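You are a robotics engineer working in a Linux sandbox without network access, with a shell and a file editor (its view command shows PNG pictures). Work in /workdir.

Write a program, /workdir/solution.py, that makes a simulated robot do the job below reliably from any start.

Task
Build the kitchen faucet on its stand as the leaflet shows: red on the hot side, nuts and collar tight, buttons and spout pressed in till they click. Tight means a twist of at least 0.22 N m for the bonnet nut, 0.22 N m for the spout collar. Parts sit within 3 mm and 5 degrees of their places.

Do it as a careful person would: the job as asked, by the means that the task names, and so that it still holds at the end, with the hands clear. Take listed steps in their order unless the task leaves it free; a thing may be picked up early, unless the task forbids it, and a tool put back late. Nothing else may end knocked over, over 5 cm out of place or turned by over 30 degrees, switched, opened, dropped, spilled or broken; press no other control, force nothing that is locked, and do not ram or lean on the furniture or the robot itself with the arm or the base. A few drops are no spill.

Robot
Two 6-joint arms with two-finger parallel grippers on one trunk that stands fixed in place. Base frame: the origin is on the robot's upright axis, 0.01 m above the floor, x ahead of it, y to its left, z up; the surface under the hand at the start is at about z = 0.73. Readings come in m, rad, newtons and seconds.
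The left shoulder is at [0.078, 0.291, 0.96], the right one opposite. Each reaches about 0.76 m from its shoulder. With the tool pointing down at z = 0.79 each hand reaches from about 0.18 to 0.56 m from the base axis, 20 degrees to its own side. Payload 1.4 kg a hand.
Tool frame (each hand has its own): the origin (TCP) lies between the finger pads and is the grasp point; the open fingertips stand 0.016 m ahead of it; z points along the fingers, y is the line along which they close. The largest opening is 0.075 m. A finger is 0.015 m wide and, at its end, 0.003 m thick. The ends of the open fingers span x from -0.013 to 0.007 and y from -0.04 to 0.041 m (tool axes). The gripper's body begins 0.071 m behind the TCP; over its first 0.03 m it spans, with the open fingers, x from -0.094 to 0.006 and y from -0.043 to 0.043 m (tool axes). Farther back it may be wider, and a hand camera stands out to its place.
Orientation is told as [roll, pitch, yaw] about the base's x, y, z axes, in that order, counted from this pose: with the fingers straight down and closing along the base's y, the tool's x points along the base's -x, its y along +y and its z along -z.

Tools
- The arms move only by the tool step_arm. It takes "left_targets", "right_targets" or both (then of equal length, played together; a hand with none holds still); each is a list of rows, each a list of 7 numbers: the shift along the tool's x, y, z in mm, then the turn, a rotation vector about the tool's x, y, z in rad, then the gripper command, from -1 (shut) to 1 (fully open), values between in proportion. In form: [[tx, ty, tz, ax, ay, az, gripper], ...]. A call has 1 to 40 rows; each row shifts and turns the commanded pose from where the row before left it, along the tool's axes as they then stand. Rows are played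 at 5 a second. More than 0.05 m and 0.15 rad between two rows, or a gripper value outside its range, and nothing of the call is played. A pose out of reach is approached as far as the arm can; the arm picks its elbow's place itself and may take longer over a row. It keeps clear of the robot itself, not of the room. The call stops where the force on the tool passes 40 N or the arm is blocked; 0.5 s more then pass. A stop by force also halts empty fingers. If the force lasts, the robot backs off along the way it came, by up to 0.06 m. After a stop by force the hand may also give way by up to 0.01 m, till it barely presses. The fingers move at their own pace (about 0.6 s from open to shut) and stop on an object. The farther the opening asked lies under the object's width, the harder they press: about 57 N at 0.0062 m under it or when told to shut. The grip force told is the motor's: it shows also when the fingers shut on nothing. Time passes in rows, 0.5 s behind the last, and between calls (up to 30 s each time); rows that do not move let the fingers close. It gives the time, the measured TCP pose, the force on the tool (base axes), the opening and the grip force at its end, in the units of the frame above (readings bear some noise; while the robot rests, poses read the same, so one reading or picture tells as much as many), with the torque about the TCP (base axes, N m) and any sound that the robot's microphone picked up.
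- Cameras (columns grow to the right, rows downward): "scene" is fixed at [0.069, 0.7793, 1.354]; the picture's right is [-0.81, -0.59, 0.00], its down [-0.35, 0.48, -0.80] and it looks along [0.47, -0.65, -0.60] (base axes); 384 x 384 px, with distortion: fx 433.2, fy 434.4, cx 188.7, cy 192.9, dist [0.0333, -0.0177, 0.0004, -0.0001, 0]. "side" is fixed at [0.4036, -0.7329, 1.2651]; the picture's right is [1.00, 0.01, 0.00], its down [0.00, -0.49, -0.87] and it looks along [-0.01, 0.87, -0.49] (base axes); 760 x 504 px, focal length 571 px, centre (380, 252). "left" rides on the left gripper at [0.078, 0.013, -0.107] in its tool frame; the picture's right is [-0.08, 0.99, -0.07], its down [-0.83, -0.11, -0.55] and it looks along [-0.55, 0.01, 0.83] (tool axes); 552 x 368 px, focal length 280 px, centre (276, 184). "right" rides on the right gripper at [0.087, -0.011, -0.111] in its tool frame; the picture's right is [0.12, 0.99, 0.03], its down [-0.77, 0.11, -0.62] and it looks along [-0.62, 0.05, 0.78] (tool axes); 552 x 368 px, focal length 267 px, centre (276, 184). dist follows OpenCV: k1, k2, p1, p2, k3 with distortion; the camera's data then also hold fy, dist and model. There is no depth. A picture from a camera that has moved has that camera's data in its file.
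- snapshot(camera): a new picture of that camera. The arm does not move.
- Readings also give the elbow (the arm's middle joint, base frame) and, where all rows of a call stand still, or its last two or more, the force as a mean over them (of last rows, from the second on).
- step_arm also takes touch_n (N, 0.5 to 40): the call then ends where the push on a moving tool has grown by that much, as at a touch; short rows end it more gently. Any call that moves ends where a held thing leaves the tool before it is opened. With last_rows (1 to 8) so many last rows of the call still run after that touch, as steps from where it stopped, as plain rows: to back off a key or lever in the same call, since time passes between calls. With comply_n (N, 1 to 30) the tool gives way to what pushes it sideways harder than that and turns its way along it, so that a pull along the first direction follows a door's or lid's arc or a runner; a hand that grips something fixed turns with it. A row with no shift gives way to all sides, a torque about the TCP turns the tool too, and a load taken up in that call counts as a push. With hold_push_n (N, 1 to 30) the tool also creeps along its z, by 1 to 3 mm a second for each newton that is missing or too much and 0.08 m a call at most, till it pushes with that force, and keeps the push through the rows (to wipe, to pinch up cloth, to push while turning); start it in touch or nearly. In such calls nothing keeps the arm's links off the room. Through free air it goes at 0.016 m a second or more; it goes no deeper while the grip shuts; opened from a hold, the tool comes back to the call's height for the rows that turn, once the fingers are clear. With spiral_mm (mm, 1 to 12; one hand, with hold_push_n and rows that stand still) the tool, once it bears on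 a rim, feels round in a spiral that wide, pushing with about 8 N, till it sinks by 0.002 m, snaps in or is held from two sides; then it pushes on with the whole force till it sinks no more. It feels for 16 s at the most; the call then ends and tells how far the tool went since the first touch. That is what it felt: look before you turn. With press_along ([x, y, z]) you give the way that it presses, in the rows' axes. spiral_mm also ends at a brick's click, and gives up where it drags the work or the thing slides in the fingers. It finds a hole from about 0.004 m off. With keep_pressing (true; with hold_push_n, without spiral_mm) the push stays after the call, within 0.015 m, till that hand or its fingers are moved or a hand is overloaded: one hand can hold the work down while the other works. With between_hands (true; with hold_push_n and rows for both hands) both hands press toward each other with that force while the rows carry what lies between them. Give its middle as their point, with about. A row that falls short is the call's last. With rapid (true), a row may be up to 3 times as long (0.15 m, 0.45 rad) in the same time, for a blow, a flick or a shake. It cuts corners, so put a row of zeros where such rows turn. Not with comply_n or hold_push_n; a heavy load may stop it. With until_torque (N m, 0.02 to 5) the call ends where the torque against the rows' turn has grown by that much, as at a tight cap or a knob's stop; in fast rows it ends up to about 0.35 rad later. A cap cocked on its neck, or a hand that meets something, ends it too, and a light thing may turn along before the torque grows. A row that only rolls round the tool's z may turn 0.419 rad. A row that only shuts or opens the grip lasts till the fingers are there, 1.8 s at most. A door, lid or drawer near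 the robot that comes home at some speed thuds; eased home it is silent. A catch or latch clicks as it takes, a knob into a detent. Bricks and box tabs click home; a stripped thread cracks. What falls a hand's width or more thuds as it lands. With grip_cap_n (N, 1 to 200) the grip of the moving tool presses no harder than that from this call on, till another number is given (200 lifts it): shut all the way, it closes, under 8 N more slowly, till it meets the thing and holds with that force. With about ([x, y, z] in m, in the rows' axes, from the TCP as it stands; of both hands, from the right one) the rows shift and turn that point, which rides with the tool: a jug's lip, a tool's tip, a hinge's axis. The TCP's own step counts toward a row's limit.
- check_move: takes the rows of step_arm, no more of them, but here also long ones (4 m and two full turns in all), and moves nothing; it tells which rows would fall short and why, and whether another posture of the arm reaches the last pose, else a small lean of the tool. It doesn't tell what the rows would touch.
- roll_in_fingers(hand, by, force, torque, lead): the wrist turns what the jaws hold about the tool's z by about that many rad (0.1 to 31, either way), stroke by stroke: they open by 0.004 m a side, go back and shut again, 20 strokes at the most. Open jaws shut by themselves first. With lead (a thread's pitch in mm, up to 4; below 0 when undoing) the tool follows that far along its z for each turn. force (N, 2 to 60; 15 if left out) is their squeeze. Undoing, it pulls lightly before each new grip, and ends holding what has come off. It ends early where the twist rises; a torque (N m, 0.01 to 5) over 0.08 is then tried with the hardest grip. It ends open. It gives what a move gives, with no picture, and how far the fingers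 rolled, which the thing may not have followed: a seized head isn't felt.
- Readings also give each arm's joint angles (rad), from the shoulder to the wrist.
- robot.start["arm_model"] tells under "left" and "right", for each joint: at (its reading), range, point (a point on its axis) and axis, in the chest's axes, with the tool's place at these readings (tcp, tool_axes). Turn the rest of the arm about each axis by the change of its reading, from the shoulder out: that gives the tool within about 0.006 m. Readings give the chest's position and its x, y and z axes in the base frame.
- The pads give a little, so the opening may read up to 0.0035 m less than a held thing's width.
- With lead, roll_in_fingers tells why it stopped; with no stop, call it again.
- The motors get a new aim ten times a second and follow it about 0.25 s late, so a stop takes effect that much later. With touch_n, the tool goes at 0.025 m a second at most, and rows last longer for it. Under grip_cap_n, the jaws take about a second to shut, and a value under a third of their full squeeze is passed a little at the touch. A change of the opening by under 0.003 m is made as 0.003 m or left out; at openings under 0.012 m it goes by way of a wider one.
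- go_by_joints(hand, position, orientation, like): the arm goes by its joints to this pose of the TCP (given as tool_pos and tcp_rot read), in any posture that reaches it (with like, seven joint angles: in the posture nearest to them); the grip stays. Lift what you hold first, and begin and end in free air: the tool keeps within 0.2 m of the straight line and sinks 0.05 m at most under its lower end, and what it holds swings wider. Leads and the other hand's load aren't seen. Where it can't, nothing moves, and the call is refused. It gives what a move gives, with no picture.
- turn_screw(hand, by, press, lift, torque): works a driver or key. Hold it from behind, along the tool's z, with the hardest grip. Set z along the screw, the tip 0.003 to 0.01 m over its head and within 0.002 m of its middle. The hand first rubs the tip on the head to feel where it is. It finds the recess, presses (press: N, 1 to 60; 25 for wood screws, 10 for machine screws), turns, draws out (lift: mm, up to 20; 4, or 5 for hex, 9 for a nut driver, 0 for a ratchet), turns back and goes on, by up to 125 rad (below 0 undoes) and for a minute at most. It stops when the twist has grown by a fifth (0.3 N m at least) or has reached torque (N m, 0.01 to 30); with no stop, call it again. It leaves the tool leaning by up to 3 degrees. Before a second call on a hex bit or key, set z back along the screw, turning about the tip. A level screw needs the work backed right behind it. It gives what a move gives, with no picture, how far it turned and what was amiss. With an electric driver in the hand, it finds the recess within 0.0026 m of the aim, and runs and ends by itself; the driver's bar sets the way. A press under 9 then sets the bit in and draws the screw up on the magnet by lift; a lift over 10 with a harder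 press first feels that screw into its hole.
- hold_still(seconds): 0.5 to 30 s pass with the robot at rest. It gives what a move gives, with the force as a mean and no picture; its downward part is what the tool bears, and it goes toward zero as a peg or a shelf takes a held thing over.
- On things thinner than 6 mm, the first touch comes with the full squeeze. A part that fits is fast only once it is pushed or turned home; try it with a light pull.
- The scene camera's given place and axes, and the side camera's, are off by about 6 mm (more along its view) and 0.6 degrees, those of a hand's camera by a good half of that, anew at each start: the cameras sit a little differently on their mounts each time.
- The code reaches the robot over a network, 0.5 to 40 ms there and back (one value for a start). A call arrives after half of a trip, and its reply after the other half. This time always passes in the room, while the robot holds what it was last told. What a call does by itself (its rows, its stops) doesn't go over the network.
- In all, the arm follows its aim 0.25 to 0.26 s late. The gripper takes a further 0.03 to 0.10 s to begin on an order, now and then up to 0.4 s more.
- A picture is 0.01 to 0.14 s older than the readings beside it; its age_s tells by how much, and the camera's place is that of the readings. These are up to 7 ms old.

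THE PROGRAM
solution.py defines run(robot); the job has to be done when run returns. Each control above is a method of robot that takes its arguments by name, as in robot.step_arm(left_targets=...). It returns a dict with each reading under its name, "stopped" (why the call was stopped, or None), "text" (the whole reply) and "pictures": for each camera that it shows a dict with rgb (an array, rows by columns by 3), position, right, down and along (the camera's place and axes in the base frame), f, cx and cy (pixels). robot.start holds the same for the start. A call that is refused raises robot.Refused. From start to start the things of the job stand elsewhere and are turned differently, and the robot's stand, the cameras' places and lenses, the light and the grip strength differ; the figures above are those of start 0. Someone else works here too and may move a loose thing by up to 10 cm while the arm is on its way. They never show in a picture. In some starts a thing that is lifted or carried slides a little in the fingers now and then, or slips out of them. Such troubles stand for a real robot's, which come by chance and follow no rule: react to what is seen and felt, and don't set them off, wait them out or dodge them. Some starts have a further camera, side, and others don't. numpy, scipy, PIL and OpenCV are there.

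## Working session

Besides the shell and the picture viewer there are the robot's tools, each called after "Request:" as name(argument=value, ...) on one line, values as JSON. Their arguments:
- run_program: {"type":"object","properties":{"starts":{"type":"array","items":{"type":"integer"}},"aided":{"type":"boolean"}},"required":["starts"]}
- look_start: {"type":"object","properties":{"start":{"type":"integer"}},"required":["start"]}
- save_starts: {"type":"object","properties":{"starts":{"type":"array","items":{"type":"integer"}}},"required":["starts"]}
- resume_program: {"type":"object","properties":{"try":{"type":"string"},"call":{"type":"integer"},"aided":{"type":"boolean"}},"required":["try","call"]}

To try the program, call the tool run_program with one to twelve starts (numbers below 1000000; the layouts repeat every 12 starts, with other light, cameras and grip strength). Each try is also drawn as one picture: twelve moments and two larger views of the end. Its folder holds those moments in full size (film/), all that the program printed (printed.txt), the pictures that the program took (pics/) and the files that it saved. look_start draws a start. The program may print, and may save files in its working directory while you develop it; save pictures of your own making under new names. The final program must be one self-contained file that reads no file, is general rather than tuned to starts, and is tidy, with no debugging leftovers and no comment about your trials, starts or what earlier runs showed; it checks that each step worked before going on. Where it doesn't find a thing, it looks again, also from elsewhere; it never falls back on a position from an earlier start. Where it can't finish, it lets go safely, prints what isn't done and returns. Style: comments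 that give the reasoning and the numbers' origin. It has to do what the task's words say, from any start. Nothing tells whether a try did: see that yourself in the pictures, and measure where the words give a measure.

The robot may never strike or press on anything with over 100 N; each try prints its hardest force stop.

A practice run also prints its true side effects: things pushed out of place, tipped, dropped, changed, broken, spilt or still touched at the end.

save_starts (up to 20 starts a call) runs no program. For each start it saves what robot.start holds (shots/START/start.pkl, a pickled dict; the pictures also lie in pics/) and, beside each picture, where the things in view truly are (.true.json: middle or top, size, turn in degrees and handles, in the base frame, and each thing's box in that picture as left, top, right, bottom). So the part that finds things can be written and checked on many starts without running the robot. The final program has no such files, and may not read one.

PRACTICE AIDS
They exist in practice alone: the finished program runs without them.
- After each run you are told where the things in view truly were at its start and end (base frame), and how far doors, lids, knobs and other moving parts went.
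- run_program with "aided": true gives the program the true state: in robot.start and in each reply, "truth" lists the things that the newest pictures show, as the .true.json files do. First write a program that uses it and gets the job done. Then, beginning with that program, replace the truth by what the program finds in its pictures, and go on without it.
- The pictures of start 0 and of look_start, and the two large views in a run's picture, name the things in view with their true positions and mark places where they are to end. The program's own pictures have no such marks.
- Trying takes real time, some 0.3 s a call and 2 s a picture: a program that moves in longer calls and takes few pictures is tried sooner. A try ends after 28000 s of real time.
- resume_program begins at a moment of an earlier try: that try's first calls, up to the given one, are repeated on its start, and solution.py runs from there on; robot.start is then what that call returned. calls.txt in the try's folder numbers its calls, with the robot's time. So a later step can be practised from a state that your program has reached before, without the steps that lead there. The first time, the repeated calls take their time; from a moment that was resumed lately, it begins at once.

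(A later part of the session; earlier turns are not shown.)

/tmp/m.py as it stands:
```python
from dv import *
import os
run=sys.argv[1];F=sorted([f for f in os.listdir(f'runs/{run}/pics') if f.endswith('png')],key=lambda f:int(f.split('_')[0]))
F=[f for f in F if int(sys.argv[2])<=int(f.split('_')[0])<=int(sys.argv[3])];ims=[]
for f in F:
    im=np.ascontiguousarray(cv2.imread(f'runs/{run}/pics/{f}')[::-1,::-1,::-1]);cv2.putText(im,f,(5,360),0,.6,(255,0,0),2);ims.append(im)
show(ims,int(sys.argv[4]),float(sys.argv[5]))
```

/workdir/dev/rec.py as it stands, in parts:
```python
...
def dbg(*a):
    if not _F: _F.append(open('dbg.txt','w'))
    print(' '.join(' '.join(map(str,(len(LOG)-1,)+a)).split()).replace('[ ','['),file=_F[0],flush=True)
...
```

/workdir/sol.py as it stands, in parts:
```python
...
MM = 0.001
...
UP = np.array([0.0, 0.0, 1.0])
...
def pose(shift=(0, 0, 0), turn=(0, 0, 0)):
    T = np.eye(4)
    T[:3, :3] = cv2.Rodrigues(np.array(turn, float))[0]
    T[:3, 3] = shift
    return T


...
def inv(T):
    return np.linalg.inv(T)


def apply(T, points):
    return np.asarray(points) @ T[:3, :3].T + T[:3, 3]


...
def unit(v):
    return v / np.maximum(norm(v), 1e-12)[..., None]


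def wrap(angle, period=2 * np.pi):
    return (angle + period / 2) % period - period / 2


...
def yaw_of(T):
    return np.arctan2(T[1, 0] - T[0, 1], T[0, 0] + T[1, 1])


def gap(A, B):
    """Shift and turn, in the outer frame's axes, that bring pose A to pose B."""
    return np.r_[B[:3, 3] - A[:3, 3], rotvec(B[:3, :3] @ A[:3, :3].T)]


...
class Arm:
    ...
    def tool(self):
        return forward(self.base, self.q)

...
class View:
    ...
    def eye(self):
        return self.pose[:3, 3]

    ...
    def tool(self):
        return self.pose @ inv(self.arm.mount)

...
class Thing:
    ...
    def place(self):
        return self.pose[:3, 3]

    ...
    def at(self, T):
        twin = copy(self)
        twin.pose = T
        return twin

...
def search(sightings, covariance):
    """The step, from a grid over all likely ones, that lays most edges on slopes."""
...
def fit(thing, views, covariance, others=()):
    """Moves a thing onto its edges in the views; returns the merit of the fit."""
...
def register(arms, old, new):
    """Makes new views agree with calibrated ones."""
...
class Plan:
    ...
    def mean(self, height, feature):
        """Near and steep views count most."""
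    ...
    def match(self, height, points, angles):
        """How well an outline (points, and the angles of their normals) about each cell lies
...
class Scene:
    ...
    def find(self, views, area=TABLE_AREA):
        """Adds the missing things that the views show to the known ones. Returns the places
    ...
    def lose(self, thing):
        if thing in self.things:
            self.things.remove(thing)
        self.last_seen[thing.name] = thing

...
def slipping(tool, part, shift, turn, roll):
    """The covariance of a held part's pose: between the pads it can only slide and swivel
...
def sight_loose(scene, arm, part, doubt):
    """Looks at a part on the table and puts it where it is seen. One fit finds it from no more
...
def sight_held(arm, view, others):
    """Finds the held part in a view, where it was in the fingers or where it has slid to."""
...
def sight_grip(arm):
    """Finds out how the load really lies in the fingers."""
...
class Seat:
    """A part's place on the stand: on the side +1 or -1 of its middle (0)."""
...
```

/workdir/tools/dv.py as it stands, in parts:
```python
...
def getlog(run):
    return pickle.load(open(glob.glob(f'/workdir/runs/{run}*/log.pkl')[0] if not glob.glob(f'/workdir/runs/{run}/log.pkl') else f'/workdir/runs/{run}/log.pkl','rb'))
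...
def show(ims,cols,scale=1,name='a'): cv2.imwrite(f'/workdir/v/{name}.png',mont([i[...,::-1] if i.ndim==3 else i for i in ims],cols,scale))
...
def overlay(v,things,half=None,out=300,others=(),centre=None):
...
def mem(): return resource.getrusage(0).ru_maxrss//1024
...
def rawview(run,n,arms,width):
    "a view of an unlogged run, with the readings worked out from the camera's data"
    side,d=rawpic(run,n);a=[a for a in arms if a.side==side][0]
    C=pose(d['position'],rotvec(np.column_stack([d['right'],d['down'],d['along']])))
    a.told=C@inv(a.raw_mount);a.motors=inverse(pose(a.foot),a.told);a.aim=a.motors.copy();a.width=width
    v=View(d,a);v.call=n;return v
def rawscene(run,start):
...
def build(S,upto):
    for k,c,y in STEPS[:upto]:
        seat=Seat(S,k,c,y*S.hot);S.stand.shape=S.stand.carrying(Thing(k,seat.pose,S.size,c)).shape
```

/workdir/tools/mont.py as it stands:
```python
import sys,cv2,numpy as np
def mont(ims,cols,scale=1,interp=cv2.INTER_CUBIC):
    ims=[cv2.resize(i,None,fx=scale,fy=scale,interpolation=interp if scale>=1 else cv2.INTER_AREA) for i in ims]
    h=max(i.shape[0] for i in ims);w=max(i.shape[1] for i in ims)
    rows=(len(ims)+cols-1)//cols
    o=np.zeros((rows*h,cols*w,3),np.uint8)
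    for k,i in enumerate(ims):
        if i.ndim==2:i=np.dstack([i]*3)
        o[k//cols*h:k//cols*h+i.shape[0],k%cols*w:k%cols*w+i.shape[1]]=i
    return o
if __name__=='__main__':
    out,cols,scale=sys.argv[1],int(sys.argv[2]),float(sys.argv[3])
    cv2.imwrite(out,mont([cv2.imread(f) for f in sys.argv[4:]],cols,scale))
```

View /workdir/v/a.png

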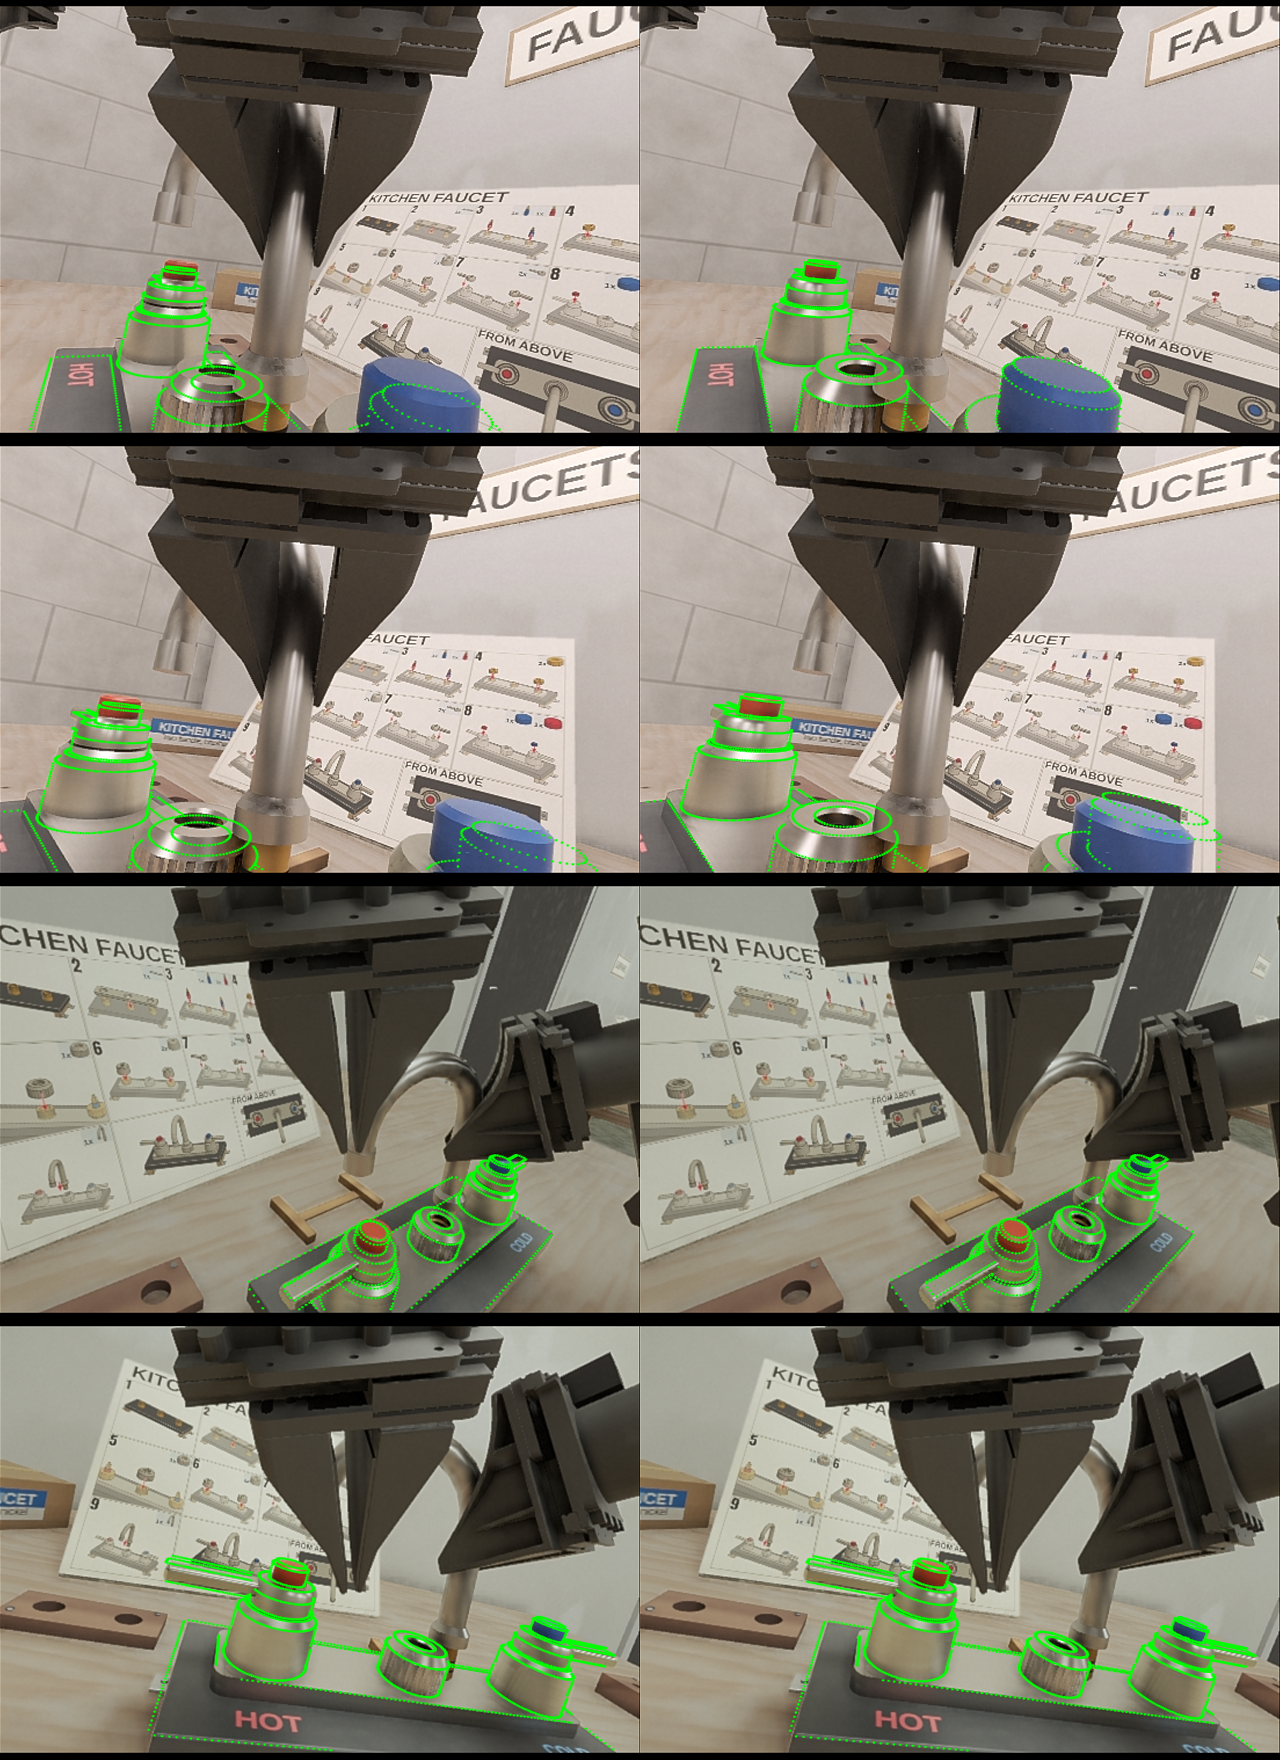

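```bash
cd /workdir; ./py /tmp/m.py 056_start144 893 912 3 1.1; grep -n "spout" src/70_plan.py src/35_parts.py | head -40; sed -n '/^class Grip/,/^def strain/p' src/70_plan.py
```

```text
src/70_plan.py:49:        if part.fallen or part.kind == "spout":  # these are taken farther back on the pads
src/70_plan.py:54:        # The way (tool axes) on which the open hand comes and goes; the spout's arc is overhead.
src/70_plan.py:55:        self.away = -UP if part.fallen or part.kind == "spout" else self.tool[2, :3]
src/70_plan.py:65:            "lever": (60, 8, 12, 1.15), "spout": (0, 95, 19.4, 0)}
src/70_plan.py:73:                 for yaw in (yaws if part.kind in ("cartridge", "spout") else (0, 180))]
src/70_plan.py:89:    if part.kind == "spout":  # by the riser or the arc, whose far side only serves to turn it
src/70_plan.py:160:    costs += (part.kind == "spout") * turns ** 2 + sameness(scene, tools)
src/70_plan.py:266:    """How far straight up a part comes free; the spout stands deep in its block."""
src/70_plan.py:267:    return 0.05 if part.kind == "spout" and part.place[2] < scene.table + 0.02 else 0.02
src/35_parts.py:35:    spout = Shape().drum(8.25, 2, 26).circle(6.5, 0).drum(14, 26, 35).circle(11, 40.5)
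src/35_parts.py:36:    spout.turned([(14, 35), (11, 40.5)]).turned([(9.7, 40), (9.7, 113)]).drum(11, 90, 105, x=-110)
src/35_parts.py:38:        spout.circle(8.25, z)
src/35_parts.py:40:    spout.lines(np.r_[[(0, 0, 41)], np.c_[55 * np.cos(a) - 55, 0 * a, 113 + 55 * np.sin(a)]],
src/35_parts.py:44:        spout.solids.append(Solid(np.array([((55 + out) * np.cos(b) - 55, y, 113 + (55 + out)
src/35_parts.py:58:                lever=lever, button=button, spout=spout, block=block, strip=strip, rest=rest,
src/35_parts.py:68:           "button": (0.0, (0, 0, 5)), "spout": (2.0, (-35, 0, 105))}
src/35_parts.py:74:        "lever": [FLIPPED], "spout": [*spin(0, [1.6, -1.6])]}
class Grip:
    """The tool's pose in a part's frame (given in mm and degrees) and the part's width there.

    The hand tilts about the line along which it closes, which leaves the pads upright and
    lengthens the reach. The fingertips' lowest edge comes to lie at the given height."""

    def __init__(self, part, width, height, yaw, tilt, x=0.0, y=0.0, cost=0.0):
        self.tilt, self.width = np.radians(tilt), width * MM * part.size
        self.tool = spin(2, np.radians(yaw)) @ spin(1, -self.tilt) @ FINGERS_DOWN
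        tip = apply(self.tool, FINGERTIP)
        if part.fallen or part.kind == "spout":  # these are taken farther back on the pads
            tip = (0.75 if part.fallen else 0.3) * tip[:1]
        spot = np.array([x, y, height]) * MM * part.size
        self.tool[:3, 3] = spot - [*tip[0, :2], tip[:, 2].min()]
        self.cost = cost
        # The way (tool axes) on which the open hand comes and goes; the spout's arc is overhead.
        self.away = -UP if part.fallen or part.kind == "spout" else self.tool[2, :3]

    def backed(self, tool, distance):
        return tool @ pose(self.away * distance)


# A fallen part is taken at (x, z), where it has a width (all in mm). It settles on its underside
# if it is let go leaning by no more than the last number (rad).
RIGHTING = {"nut": (0, 9, 38.2, 0.6), "collar": (0, 10, 42.8, 0.6), "bell": (0, 14, 50, 0.5),
            "button": (0, 4, 21.8, 0.6), "cartridge": (0, 34, 14.4, 0.1),
            "lever": (60, 8, 12, 1.15), "spout": (0, 95, 19.4, 0)}


def grips_for(part, fine):
    tilts, yaws = range(-10, 60, 5), range(0, 360, 15)
    if part.fallen:
        x, z, width = RIGHTING[part.kind][:3]
        grips = [Grip(part, width, z, yaw, tilt, x=x) for tilt in range(-180, 180, 5)
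                 for yaw in (yaws if part.kind in ("cartridge", "spout") else (0, 180))]
        return [grip for grip in grips for up in [part.pose[2] @ grip.tool]
                if abs(up[1]) < 0.14 and up[2] < -0.4]
    if part.kind == "plate":  # off its middle, its weight twists the grip
        across = [Grip(part, 58, 2.5, 90, tilt, y=y, cost=(y / 40) ** 2)
                  for tilt in range(-20, 50, 5) for y in range(-110, 111, 10)]
        # With one finger in an end hole the hand can tilt outward, and reaches much farther.
        return across + [Grip(part, 16, 0, yaw, tilt, y=121, cost=3) for tilt in tilts
                         for yaw in (0, 180) if not fine]
    if part.kind == "cartridge":  # by the neck, which stays out of the valve body
        return [Grip(part, 14.4, 29, yaw, tilt) for tilt in tilts for yaw in yaws[:12]]
    if part.kind == "lever":  # by the hub, with no finger on the handle
        tips = np.vstack([skin_of(corners, MM) for corners in hand_solids(38 * MM)[:2]])
        grips = [Grip(part, 38, 1.5, yaw, tilt) for tilt in tilts for yaw in yaws]
        return [grip for grip in grips
                if part.shape.solids[2].distance(apply(grip.tool, tips)).min() > 3 * fine * MM]
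    if part.kind == "spout":  # by the riser or the arc, whose far side only serves to turn it
        return [Grip(part, 19.4, z, yaw, tilt, cost=0.5) for z in (57, 70, 85, 105)
                for tilt in range(20, 66, 5) for yaw in yaws] + \
               [Grip(part, 19.4, 113 + 55 * np.sin(a), yaw, tilt, x=55 * np.cos(a) - 55,
                     cost=a + 12 * (a > 1)) for a in (0.1, 0.4, 0.7, 1.6, 2.3)
                for tilt in range(-20, 70, 5) for yaw in (0, 180)]
    width, heights = {"nut": (38.2, [3, 7]), "collar": (42.8, [4, 9]), "button": (21.8, [1]),
                      "bell": (49, [19, 11])}[part.kind]
    # At a tilt of 15 degrees the wrist stands right over the part and can turn it far.
    return [Grip(part, width, z, 0, tilt,
                 cost=0.3 * k + (part.kind in THREADED) * (tilt / 15 - 1) ** 2)
            for tilt in tilts for k, z in enumerate(heights)]


def lifted(T, height):
    return pose(UP * height) @ T


def strain(arm, tools):
```

View /workdir/v/a.png

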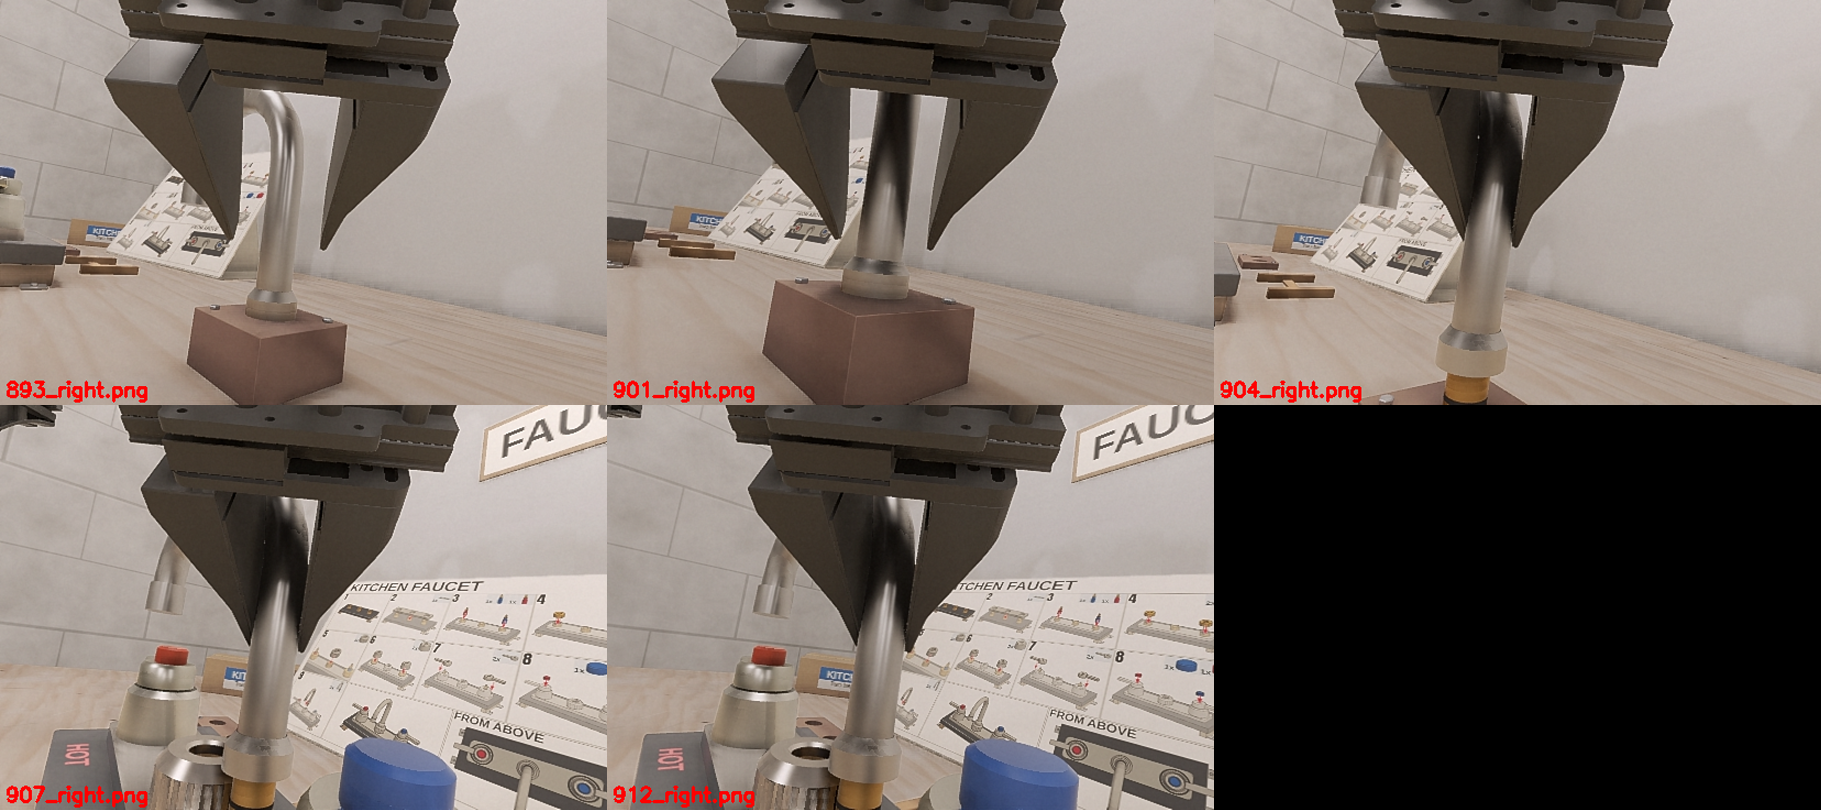

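```bash
cd /workdir; cat > /tmp/r4.py <<'E'
from dv import *
import time
run='056_start144';S=rawscene(run,144)
build(S,12);ims=[];sol.note=lambda*a:0;sol.truth=lambda*a:''
arm=S.arms[1];sp=[t for t in S.things if t.kind=='spout'][0]
for n,d in((893,4),(901,2)):
    v=rawview(run,n,S.arms,.04);arm.look=lambda:v;sight_loose(S,arm,sp,d)
print('tool in part',(inv(sp.pose)@v.tool)[:3]*[1,1,1,1000]);t0=v.tool
arm.hold=inv(v.tool)@sp.pose;arm.load=sp
c=apply(arm.hold,np.array([0,0,.057]));arm.hold=pose([0,-c[1],0])@arm.hold;h0=arm.hold
ims.append(overlay(v,[sp],out=500,half=200,centre=v.centre))
v=rawview(run,904,S.arms,.018);t=time.time();sight_grip(arm);print('lift',gap(t0,v.tool)*1000,time.time()-t)
ims.append(overlay(v,[sp],out=500,half=200,centre=v.centre))
for n in(907,912,930,967):
    v=rawview(run,n,S.arms,.018);t=time.time();print(n,sight_held(arm,v,[S.stand]),gap(np.eye(4),inv(h0)@arm.hold)*1000,time.time()-t)
    ims.append(overlay(v,[sp],out=500,half=200,centre=v.centre))
v=rawview(run,904,S.arms,.018)
print([(k,round(fit(p:=sp.at(v.tool@h0@pose(UP*k*MM)),[v],slipping(v.tool,p,3,4,5)),2).item()) for k in range(-48,13,4)])
show(ims,3)
E
./py /tmp/r4.py
```

```text
  loose spout 0.57 [  3.1   3.3   3.6 -19.1  -5.   16.4]
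  loose spout 0.64 [-0.5 -1.2  1.4  4.4 -2.  -6.1]
tool in part [[ 0.4 -0.7 -0.6  2.4]
 [-0.3 -0.7  0.6 -1.5]
 [-0.9 -0.  -0.5 58.5]]
  held 0.15 [ -2.6   0.6  -1.9 -32.6  -3.3 -19.8]
lift [ 0.2  0.7 47.1  6.3 -4.7  2. ] 0.38841676712036133
907 0.1480402486497277 [-0.2 -0.7  3.2  2.6  1.5 38.1] 0.38416218757629395
912 0.1762527530111192 [-0.2 -0.7  3.2  2.6  1.5 38.1] 0.38416290283203125
930 0.1480419279073793 [-0.2 -0.7  3.2  2.6  1.5 38.1] 0.4016258716583252
967 0.15167355837467805 [-0.2 -0.7  3.2  2.6  1.5 38.1] 0.3687591552734375
[(-48, 0.29), (-44, 0.34), (-40, 0.33), (-36, 0.31), (-32, 0.52), (-28, 0.52), (-24, 0.48), (-20, 0.31), (-16, 0.33), (-12, 0.2), (-8, 0.2), (-4, 0.2), (0, 0.17), (4, 0.14), (8, 0.16), (12, 0.16)]
```

View /workdir/v/a.png

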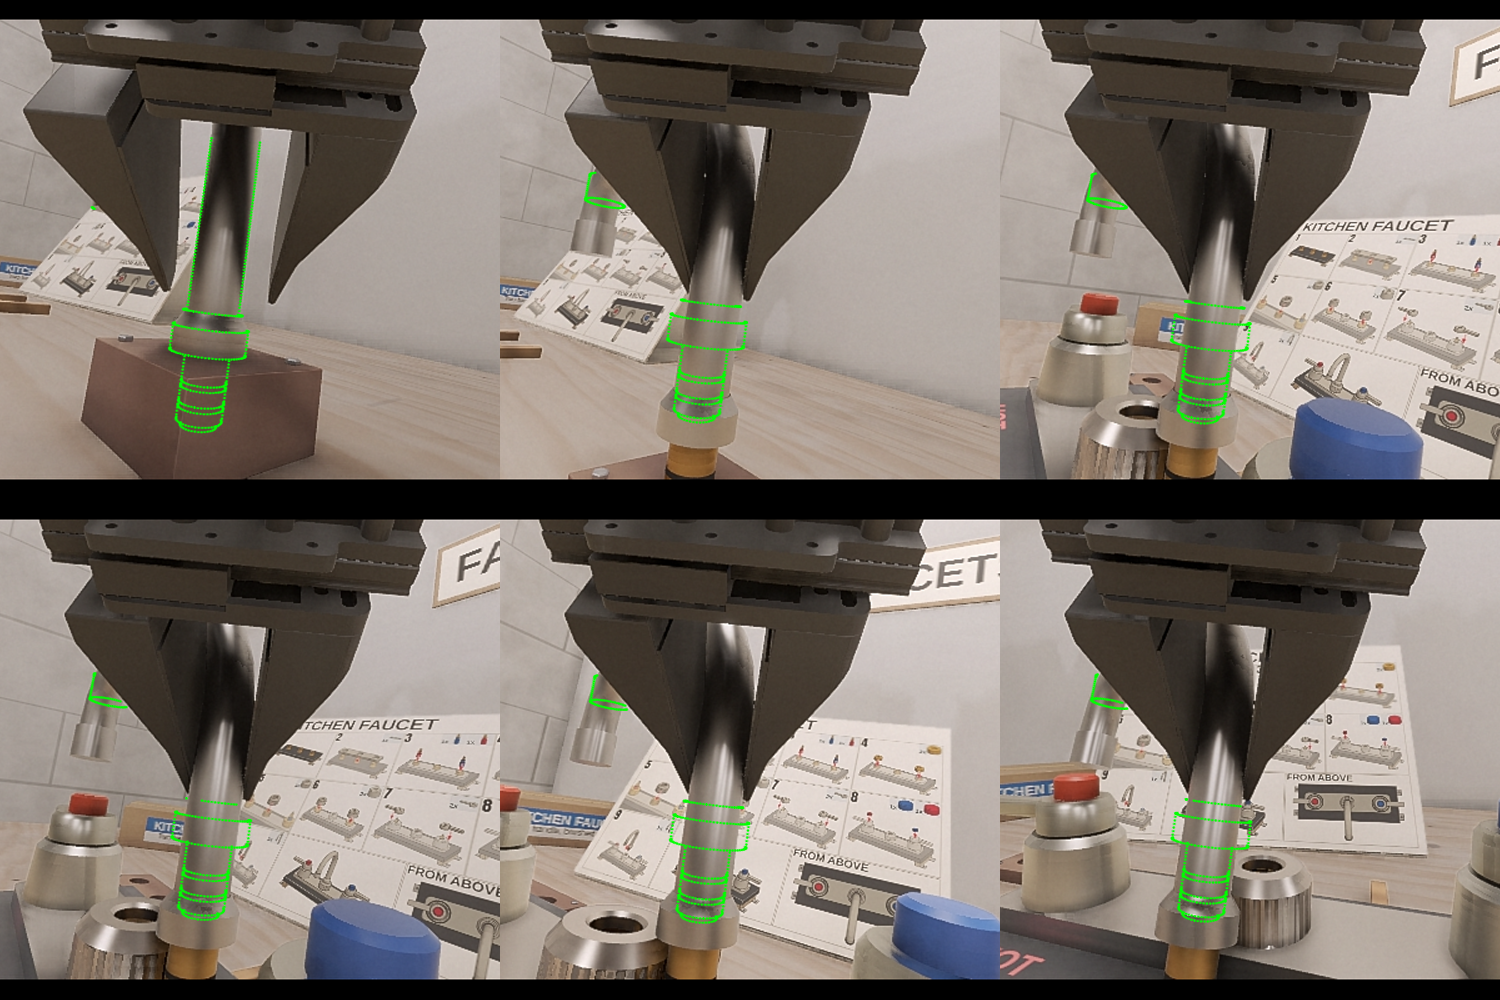

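```bash
cd /workdir; ls -d runs/0[34]*/log.pkl | tr '\n' ' '; cat > /tmp/r5.py <<'E'
import glob,re,collections,numpy as np
K=['plate','cartridge','cartridge','nut','nut','collar','bell','bell','lever','lever','button','button','spout']
M=collections.defaultdict(list)
for f in sorted(glob.glob('runs/04[0-9]*/dbg.txt')):
    k=None
    for l in open(f):
        m=re.search(r"STATE \{'n': (\d+)",l)
        if m:k=K[int(m[1])]
        m=re.match(r"(\d+) look ([\d.]+) ([\d.]+)",l)
        if m and k:M[k].append((float(m[2]),float(m[3]),f[5:17],m[1]))
for k,v in M.items():
    a=np.array([x[:2] for x in v]);print(k,len(v),np.percentile(a[:,0],[0,1,5,25,50]).round(2),np.percentile(a[:,1],[0,1,5,50]).round(2),sorted(v)[:3])
E
python3 /tmp/r5.py
```

```text
runs/030_start3/log.pkl runs/030_start4/log.pkl runs/030_start5/log.pkl runs/030_start7/log.pkl runs/030_start9/log.pkl runs/031_start26/log.pkl runs/031_start28/log.pkl runs/031_start32/log.pkl runs/031_start33/log.pkl runs/031_start35/log.pkl runs/032_start2/log.pkl runs/032_start26/log.pkl runs/033_start38/log.pkl runs/033_start43/log.pkl runs/033_start44/log.pkl runs/033_start46/log.pkl runs/033_start47/log.pkl runs/034_start44/log.pkl runs/035_start44/log.pkl runs/036_start37/log.pkl runs/036_start41/log.pkl runs/036_start42/log.pkl runs/036_start56/log.pkl runs/036_start58/log.pkl runs/037_start42/log.pkl runs/038_start60/log.pkl runs/038_start62/log.pkl runs/038_start63/log.pkl runs/038_start67/log.pkl runs/038_start71/log.pkl runs/040_start72/log.pkl runs/040_start74/log.pkl runs/040_start75/log.pkl runs/040_start80/log.pkl runs/040_start82/log.pkl runs/041_start73/log.pkl runs/041_start76/log.pkl runs/041_start77/log.pkl runs/041_start81/log.pkl runs/041_start92/log.pkl runs/042_start102/log.pkl runs/042_start103/log.pkl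 runs/042_start93/log.pkl runs/042_start97/log.pkl runs/042_start99/log.pkl runs/043_start100/log.pkl runs/043_start94/log.pkl runs/043_start95/log.pkl runs/043_start96/log.pkl runs/043_start98/log.pkl runs/044_start3/log.pkl runs/044_start4/log.pkl runs/044_start5/log.pkl runs/044_start6/log.pkl runs/045_start0/log.pkl runs/045_start11/log.pkl runs/045_start9/log.pkl runs/046_start101/log.pkl runs/046_start104/log.pkl runs/046_start105/log.pkl runs/046_start106/log.pkl runs/046_start107/log.pkl runs/047_start108/log.pkl runs/047_start109/log.pkl runs/047_start110/log.pkl runs/047_start111/log.pkl runs/047_start115/log.pkl runs/049_start118/log.pkl runs/049_start120/log.pkl runs/049_start123/log.pkl runs/049_start126/log.pkl runs/049_start127/log.pkl plate 400 [0.55 0.59 0.61 0.67 0.7 ] [0.45 0.49 0.52 0.69] [(0.55, 0.53, '045_start0/d', '91'), (0.59, 0.53, '047_start110', '109'), (0.59, 0.67, '047_start110', '80')]
cartridge 752 [0.32 0.34 0.4  0.48 0.51] [0.5  0.53 0.55 0.63] [(0.32, 0.53, '049_start123', '166'), (0.33, 0.54, '049_start123', '161'), (0.33, 0.54, '049_start123', '163')]
nut 571 [0.56 0.6  0.63 0.68 0.71] [0.47 0.49 0.52 0.6 ] [(0.56, 0.53, '046_start107', '330'), (0.58, 0.53, '046_start107', '328'), (0.59, 0.48, '040_start80/', '296')]
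collar 288 [0.51 0.55 0.57 0.63 0.66] [0.48 0.49 0.5  0.57] [(0.51, 0.6, '042_start97/', '592'), (0.55, 0.5, '046_start107', '423'), (0.55, 0.59, '042_start97/', '588')]
bell 534 [0.51 0.53 0.56 0.64 0.68] [0.48 0.5  0.53 0.61] [(0.51, 0.57, '049_start123', '633'), (0.51, 0.57, '049_start123', '636'), (0.51, 0.62, '047_start115', '628')]
lever 724 [0.38 0.45 0.48 0.54 0.59] [0.46 0.48 0.51 0.65] [(0.38, 0.65, '040_start82/', '846'), (0.41, 0.65, '040_start82/', '849'), (0.41, 0.67, '040_start82/', '844')]
button 541 [0.38 0.45 0.5  0.56 0.6 ] [0.36 0.37 0.42 0.54] [(0.38, 0.45, '044_start6/d', '1230'), (0.43, 0.46, '046_start101', '865'), (0.44, 0.47, '046_start101', '862')]
spout 651 [0.29 0.3  0.44 0.48 0.52] [0.36 0.38 0.4  0.48] [(0.29, 0.44, '042_start93/', '858'), (0.29, 0.48, '042_start93/', '813'), (0.29, 0.5, '042_start93/', '815')]
```

```bash
cd /workdir; sed -n 215,400p src/60_find.py
```

```text
    def judge(self, ways, views):
        """Fits the likeliest of some poses of a thing: (merit as a share of the least, thing)."""
        kind, views = ways[0].kind, self.best_views(ways[0], views, 5)
        under = self.support(ways[0])
        thing, others = likeliest(ways, views[:3], under), self.things + under
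        lean = 2 if thing.fallen else 0.05 + (kind == "spout")
        doubt = spread(3 if kind == "cartridge" else 1.5, 0.8, lean, 4)
        merit = fit_loose(thing, views, doubt, others)
        if thing.name in self.last_seen:  # later views may be some millimetres apart
            merit = np.mean([merit] + [fit(copy(thing), [view], spread(1.5, 1.5, 0.3, 0.5), others)
                                       for view in views])
        if thing.fallen and kind == "button":  # on its head it shows only a small hole more
            merit += 0.06 * thing.pose[2, 2]
        if thing.fallen and len(views) < 2:  # in a single view, much passes for a fallen part
            merit = min(merit, 0.99 * LEAST_MERIT[kind])
        if thing.colour and not has_colour(thing, views, self.things):
            merit = 0
        return merit / LEAST_MERIT[kind], thing

    def find(self, views, area=TABLE_AREA):
        """Adds the missing things that the views show to the known ones. Returns the places
        worth another look: near misses, then blind spots."""
        plan, groups = Plan(views, *area, self.things), []
        for kind, colour in self.missing:
            height = self.table + (kind == "plate") * REST * MM * self.size
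            groups += [[Thing(kind, pose([*spot, height], UP * yaw), self.size, colour)
                        for yaw in yaws] for spot, yaws in self.guesses(plan, kind, colour)]
            if (kind, colour) in self.last_seen:
                groups += [[way] for way in self.fallen_guesses(plan, self.last_seen[kind, colour])]
        tried = [self.judge(group, views) for group in groups]
        tried.sort(key=lambda each: -each[0] * LEAST_MERIT[each[1].kind])
        dbg('  tried', [(round(m * LEAST_MERIT[t.kind], 2), round(t.pose[2, 2]), *(t.middle[:2] * 1000).astype(int).tolist()) for m, t in tried[:5]] if self.last_seen else '')
        for merit, thing in tried:
            if merit > 1 and thing.name in self.missing and self.has_room(thing):
                dbg('  found', thing, f'{merit:.2f}', thing.place * 1000)
                self.things.append(thing)
        near_misses = [thing.place[:2] for merit, thing in tried
                       if merit > 0.75 and thing.name in self.missing and self.has_room(thing)]
        spots = plan.spots_every(16).reshape(-1, 2)
        seen = ndimage.uniform_filter(plan.mean(self.table, np.sign)[1], 32)[::16, ::16].ravel()
        reach = cdist(spots, [arm.foot[:2] for arm in self.arms]).min(axis=1)
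        in_reach = (reach < 0.72) & ((spots[:, 0] > 0.19) | (np.abs(spots[:, 1]) > 0.48))
        order = np.argsort(seen + 2 * norm(spots - self.stand.place[:2]) ** 2)
        return near_misses + list(spots[order][in_reach[order]])

    def hot_side(self):
        """Reads the stand's labels by their colour and turns its frame so that they lie in
        front (-x). Returns the side (+1 or -1 along y) of the red one."""
        patch = np.array(list(product(range(37, 56), range(80, 124), [SLAB]))) * MM * self.size
        inks = {}  # by how much the letters' red, green and blue are brighter than the stand
        for x, y in product((-1, 1), repeat=2):
            points, found = apply(self.stand.pose, patch * [x, y, 1]), []
            for view in self.best_views(self.stand, self.views, 10):
                shown = view.sees(points + UP * MM, self.things)
                if shown.mean() > 0.9:
                    tones = view.sample(view.tones, points[shown])
                    letters = tones.sum(axis=1) >= np.percentile(tones.sum(axis=1), 80)
                    found.append(tones[letters].mean(axis=0) - tones[~letters].mean(axis=0))
            inks[x, y] = np.median(found or [np.zeros(3)], axis=0)
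        front = max((-1, 1), key=lambda x: (inks[x, -1] + inks[x, 1]).sum())
        hot = max((1, -1), key=lambda y: inks[front, y] @ [1, 0, -1])
        dbg('labels', front, hot, [(v * 100).round() for v in inks.values()])
        self.stand.pose = self.stand.pose @ spin(2, np.pi * (front > 0))
        return -front * hot

    def find_table_spots(self):
        """What lies between the things, or close by them, is sure to be table."""
        between = Solid([thing.place + s * UP for thing in self.things for s in (-1, 1)])
        spots = np.array(list(product(*map(np.arange, *TABLE_AREA, (0.016, 0.016)), [self.table])))
        self.table_spots = spots[between.distance(spots) < 0.02]

    def support(self, thing):
        """The block or rest, if any, that a thing has under it on the table."""
        height = thing.place[2] - self.table
        if thing.kind not in ("spout", "plate") or thing.fallen or height > 0.02:
            return []
        if thing.kind == "spout":
            return [Thing("block", lifted(thing.pose, -height), thing.size)]
        that_side = spin(2, np.pi * (self.stand.local(thing.place)[0] < 0))
        return [Thing("rest", self.stand.pose @ that_side, 1)]

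    def screens(self, part):
        """All that may hide a part. What it stands in or on is not among them, since the readings
        may put the two some millimetres apart."""
        under = [thing.kind for thing in self.support(part)]
        return [thing for thing in self.things if thing is not part and thing.kind not in under] \
            + [Thing("shelf", np.eye(4), 1)]

    @property
    def missing(self):
        known = self.things + [arm.load for arm in self.arms if arm.load]
        return list(self.wanted - Counter(thing.name for thing in known))

    def shift(self, part, fitted):
        """Counts a part among the pieces of the stand from now on, or among the loose things."""
        (self.things if fitted else self.fitted).remove(part)
        (self.fitted if fitted else self.things).append(part)
        self.wanted[part.name] += -1 if fitted else 1
        self.stand.shape = SHAPES["stand"]
        for piece in self.fitted:
            self.stand.shape = self.stand.carrying(piece).shape

    def lose(self, thing):
        if thing in self.things:
            self.things.remove(thing)
        self.last_seen[thing.name] = thing

    @property
    def headroom(self):
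        """The height of the tallest thing whose place is not known."""
        return max([SHAPES[kind].skin[:, 2].max() for kind, _ in self.missing], default=0.0)

    def has_room(self, thing):
        core = np.array([thing.point(0, 0, z) for z in (5, 15)])
        return all(other.distance(core).min() > 4 * MM for other in self.things
                   if {thing.kind, other.kind} != {"block", "spout"})

    def clearance(self, points, but=None, far=0.03):
        """How far points (in the last but one axis) keep from the things and the robot."""
        least = np.min([solid.distance(points) for solid in self.robot + self.tall_things], axis=0)
        middle = points.reshape(-1, 3).mean(axis=0)
        within = norm(points - middle).max() + far
        lost = [self.last_seen[name] for name in self.missing if name in self.last_seen]
        for thing in self.things + lost:
            if thing is not but and norm(thing.place - middle) < within + thing.shape.radius:
                least = np.minimum(least, thing.distance(points, far))
        return least.min(axis=-1)

    def find_tall_things(self):
        """Whatever else stands high on the table, such as the leaflet, is only to be kept clear
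        of: its hull is taken from the spots where matched sight lines meet."""
        self.tall_things = []
        first, ray_a, second, ray_b = self.rays
        poses = np.array([view.pose for view in self.views])
        a = np.einsum("nij,nj->ni", poses[first, :3, :3], ray_a)
        b = np.einsum("nij,nj->ni", poses[second, :3, :3], ray_b)
        between, across = poses[second, :3, 3] - poses[first, :3, 3], np.cross(a, b)
        depth = (np.cross(between, b) * across).sum(axis=1) / norm(across) ** 2
        spots = poses[first, :3, 3] + a * depth[:, None]
        spots = spots[(norm(across) > 0.15) & (np.abs((between * unit(across)).sum(axis=1)) < MM)
                      & (depth > 0.15) & (spots[:, 2] > self.table + 0.015)]
        spots = spots[self.clearance(spots[:, None]) > 0.015]
        near = cdist(spots, spots)
        dense = (near < 0.03).sum(axis=1) > 6
        count, label = connected_components(near[dense][:, dense] < 0.05)
        for group in (spots[dense][label == k] for k in range(count)):
            if len(group) > 30 and norm(np.ptp(group, axis=0)) > 0.05:
                self.tall_things.append(Solid(np.r_[group, group * [1, 1, 0] + UP * self.table]))

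    def adjust(self, seek=(), reaches=(2, 1.5, 1, 1)):
        """Refines the arms' calibration, the table's height, the kit's size and the things'
        places together: all things stand upright on one level table and are of one size.

        seek: for the first rounds, how far (mm) to search for each thing in each view."""
        for thing in self.things:
            height = self.table + (thing.kind == "plate") * REST * MM * self.size
            thing.pose = pose([*thing.place[:2], height], UP * yaw_of(thing.pose))
        adjustment = Adjustment(self.arms, self.views,
                                [0.02, 0.03] + [0.02, 0.02, 0.1] * len(self.things))
        first, count = adjustment.first, len(adjustment.doubt)
        for turn, (far, reach) in enumerate([(far, 2) for far in seek] + [(0, r) for r in reaches]):
            if turn <= len(seek):
                seen = [(k, n, Sighting(thing, view, self.things))
                        for k, view in enumerate(self.views) for n, thing in enumerate(self.things)
                        if norm(thing.place - view.eye) < 0.6
                        and thing.kind not in ("spout", "strip", "block")]
            H, g = adjustment.meeting(self.rays, 0.7)
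            for k, n, sighting in seen:
                thing = sighting.thing = self.things[n]
                if len(sighting) < (100 if far else 15):
                    continue
                if far:
                    step = search([sighting], spread(far, far / 3, 0.1, far / 10))
                    sighting.thing = thing.at(moved(thing.pose, step))
                dH, dg = sighting.equations(reach)
                dg += dH[:, :6] @ gap(thing.pose, sighting.thing.pose)
                link = np.zeros((7, count))
                link[:6] = -carried(thing.place - sighting.view.eye) @ adjustment.link(k)
                link[[2, 6, 0, 1, 5], first + np.r_[0, 1, 2 + 3 * n + np.arange(3)]] = 1
                H, g = H + link.T @ dH @ link, g + link.T @ dg
            step = adjustment.step(H, g)
            self.table, self.size = self.table + step[0], self.size * (1 + step[1])
            for thing, (x, y, yaw) in zip(self.things, step[2:].reshape(-1, 3)):
                thing.pose = moved(thing.pose, [x, y, step[0], 0, 0, yaw])
                thing.size = self.size
```

```bash
cd /workdir; cat > /tmp/r6.py <<'E'
from dv import *
import re
R=[]
for f in sorted(glob.glob('runs/04[0-9]*/dbg.txt')):
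    run=f.split('/')[1];L=getlog(run);cases=[]
    for l in open(f):
        m=re.match(r"(\d+) SIDE ([\d.]+) \[(.*?)\] \('T', (.*)\)",l)
        if m:
            i=int(m[1]);T=L[i][3].get('things')
            if T and T[0][0]=='lever':
                g=np.array(m[3].split(),float);t=eval(m[4]);P=T[1][1]
                tr=wrap(np.radians(t[3])-np.pi/2-yaw_of(P),np.pi);e=unit(apply(inv(T[0][1]),L[i][3]['pose'][:3,3]))
                R.append((abs(np.degrees(np.arctan2(e[1],e[0]))),np.degrees(np.arccos(e[2])),g[5]*.0573-np.degrees(tr),np.degrees(tr),t[4],g[2],float(m[2])))
        m=re.match(r"(\d+) look ([\d.]+)",l)
        if m:
            i=int(m[1]);T=L[i][3].get('things')
            if float(m[2])<.46 and T: cases.append((i,L[i]))
    pickle.dump((L[0],cases[::1+len(cases)//6]),open(f'/tmp/poor_{run}.pkl','wb'))
R=np.array(R);print(len(R))
for a in range(0,180,20):
    k=(R[:,0]>=a)&(R[:,0]<a+20)
    if k.any():print(a,k.sum(),'slope',R[k,1].mean().round(),'err rms',np.sqrt((R[k,2]**2).mean()).round(2),'max',np.sort(abs(R[k,2]))[-3:],'h',R[k,5].min(),R[k,5].max(),'tilt',R[k,4].max())
print(np.sort(abs(R[:,3]))[-15:])
E
timeout 500 ./py /tmp/r6.py
```

```text
145
0 1 slope 51.0 err rms 1.53 max [1.5] h 3.0 3.0 tilt 175.0
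20 34 slope 52.0 err rms 0.74 max [1.4 1.6 1.8] h -1.6 2.5 tilt 6.0
40 18 slope 52.0 err rms 0.94 max [1.4 1.5 1.8] h -0.1 2.6 tilt 4.0
60 20 slope 53.0 err rms 1.24 max [1.7 2.4 3.1] h -0.2 2.4 tilt 4.0
80 19 slope 53.0 err rms 1.84 max [2.7 3.7 4.3] h -6.8 3.0 tilt 6.0
100 16 slope 52.0 err rms 87.44 max [174.2 174.4 177.6] h -7.9 2.8 tilt 6.0
120 8 slope 54.0 err rms 0.64 max [0.7 0.9 1.1] h 0.0 1.6 tilt 4.0
140 18 slope 54.0 err rms 0.42 max [0.6 0.7 0.9] h 0.3 1.6 tilt 4.0
160 11 slope 53.0 err rms 0.6 max [0.8 0.8 1.3] h 0.3 2.2 tilt 4.0
[1.9 1.9 1.9 1.9 1.9 2.  2.  2.  2.2 2.2 2.2 2.2 3.1 6.1 9.1]
```

```bash
cd /workdir; cat > /tmp/r7.py <<'E'
from dv import *
import time
run='056_start144';S=rawscene(run,144)
build(S,12);sol.note=lambda*a:0
sp=[t for t in S.things if t.kind=='spout'][0]
S.things=[t for t in S.things if t.kind in('stand','strip','rest','block')];S.wanted=Counter([('spout',None)]);sp.pose=Seat(S,'spout',None,0).pose;S.lose(sp)
V=[];N=[1028,1031,1036,1042,1046,1051,1057,1060,1063]
for k in(0,3,6):
    new=[rawview(run,n,S.arms,.004) for n in N[k:k+3]];t=time.time();register(S.arms,S.views,new);V+=new
    S.find(V,sp.place[:2]+[[-.18],[.18]]);print(time.time()-t,mem(),S.missing,flush=True)
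E
timeout 300 ./py /tmp/r7.py
```

```text
  tried [(np.float64(0.26), 0, 378, 181), (np.float64(0.25), 0, 375, 190), (np.float64(0.24), 0, 605, 368), (np.float64(0.2), 0, 367, 357), (np.float64(0.16), 0, 320, 217)]
271.79526114463806 543 [('spout', None)]
```

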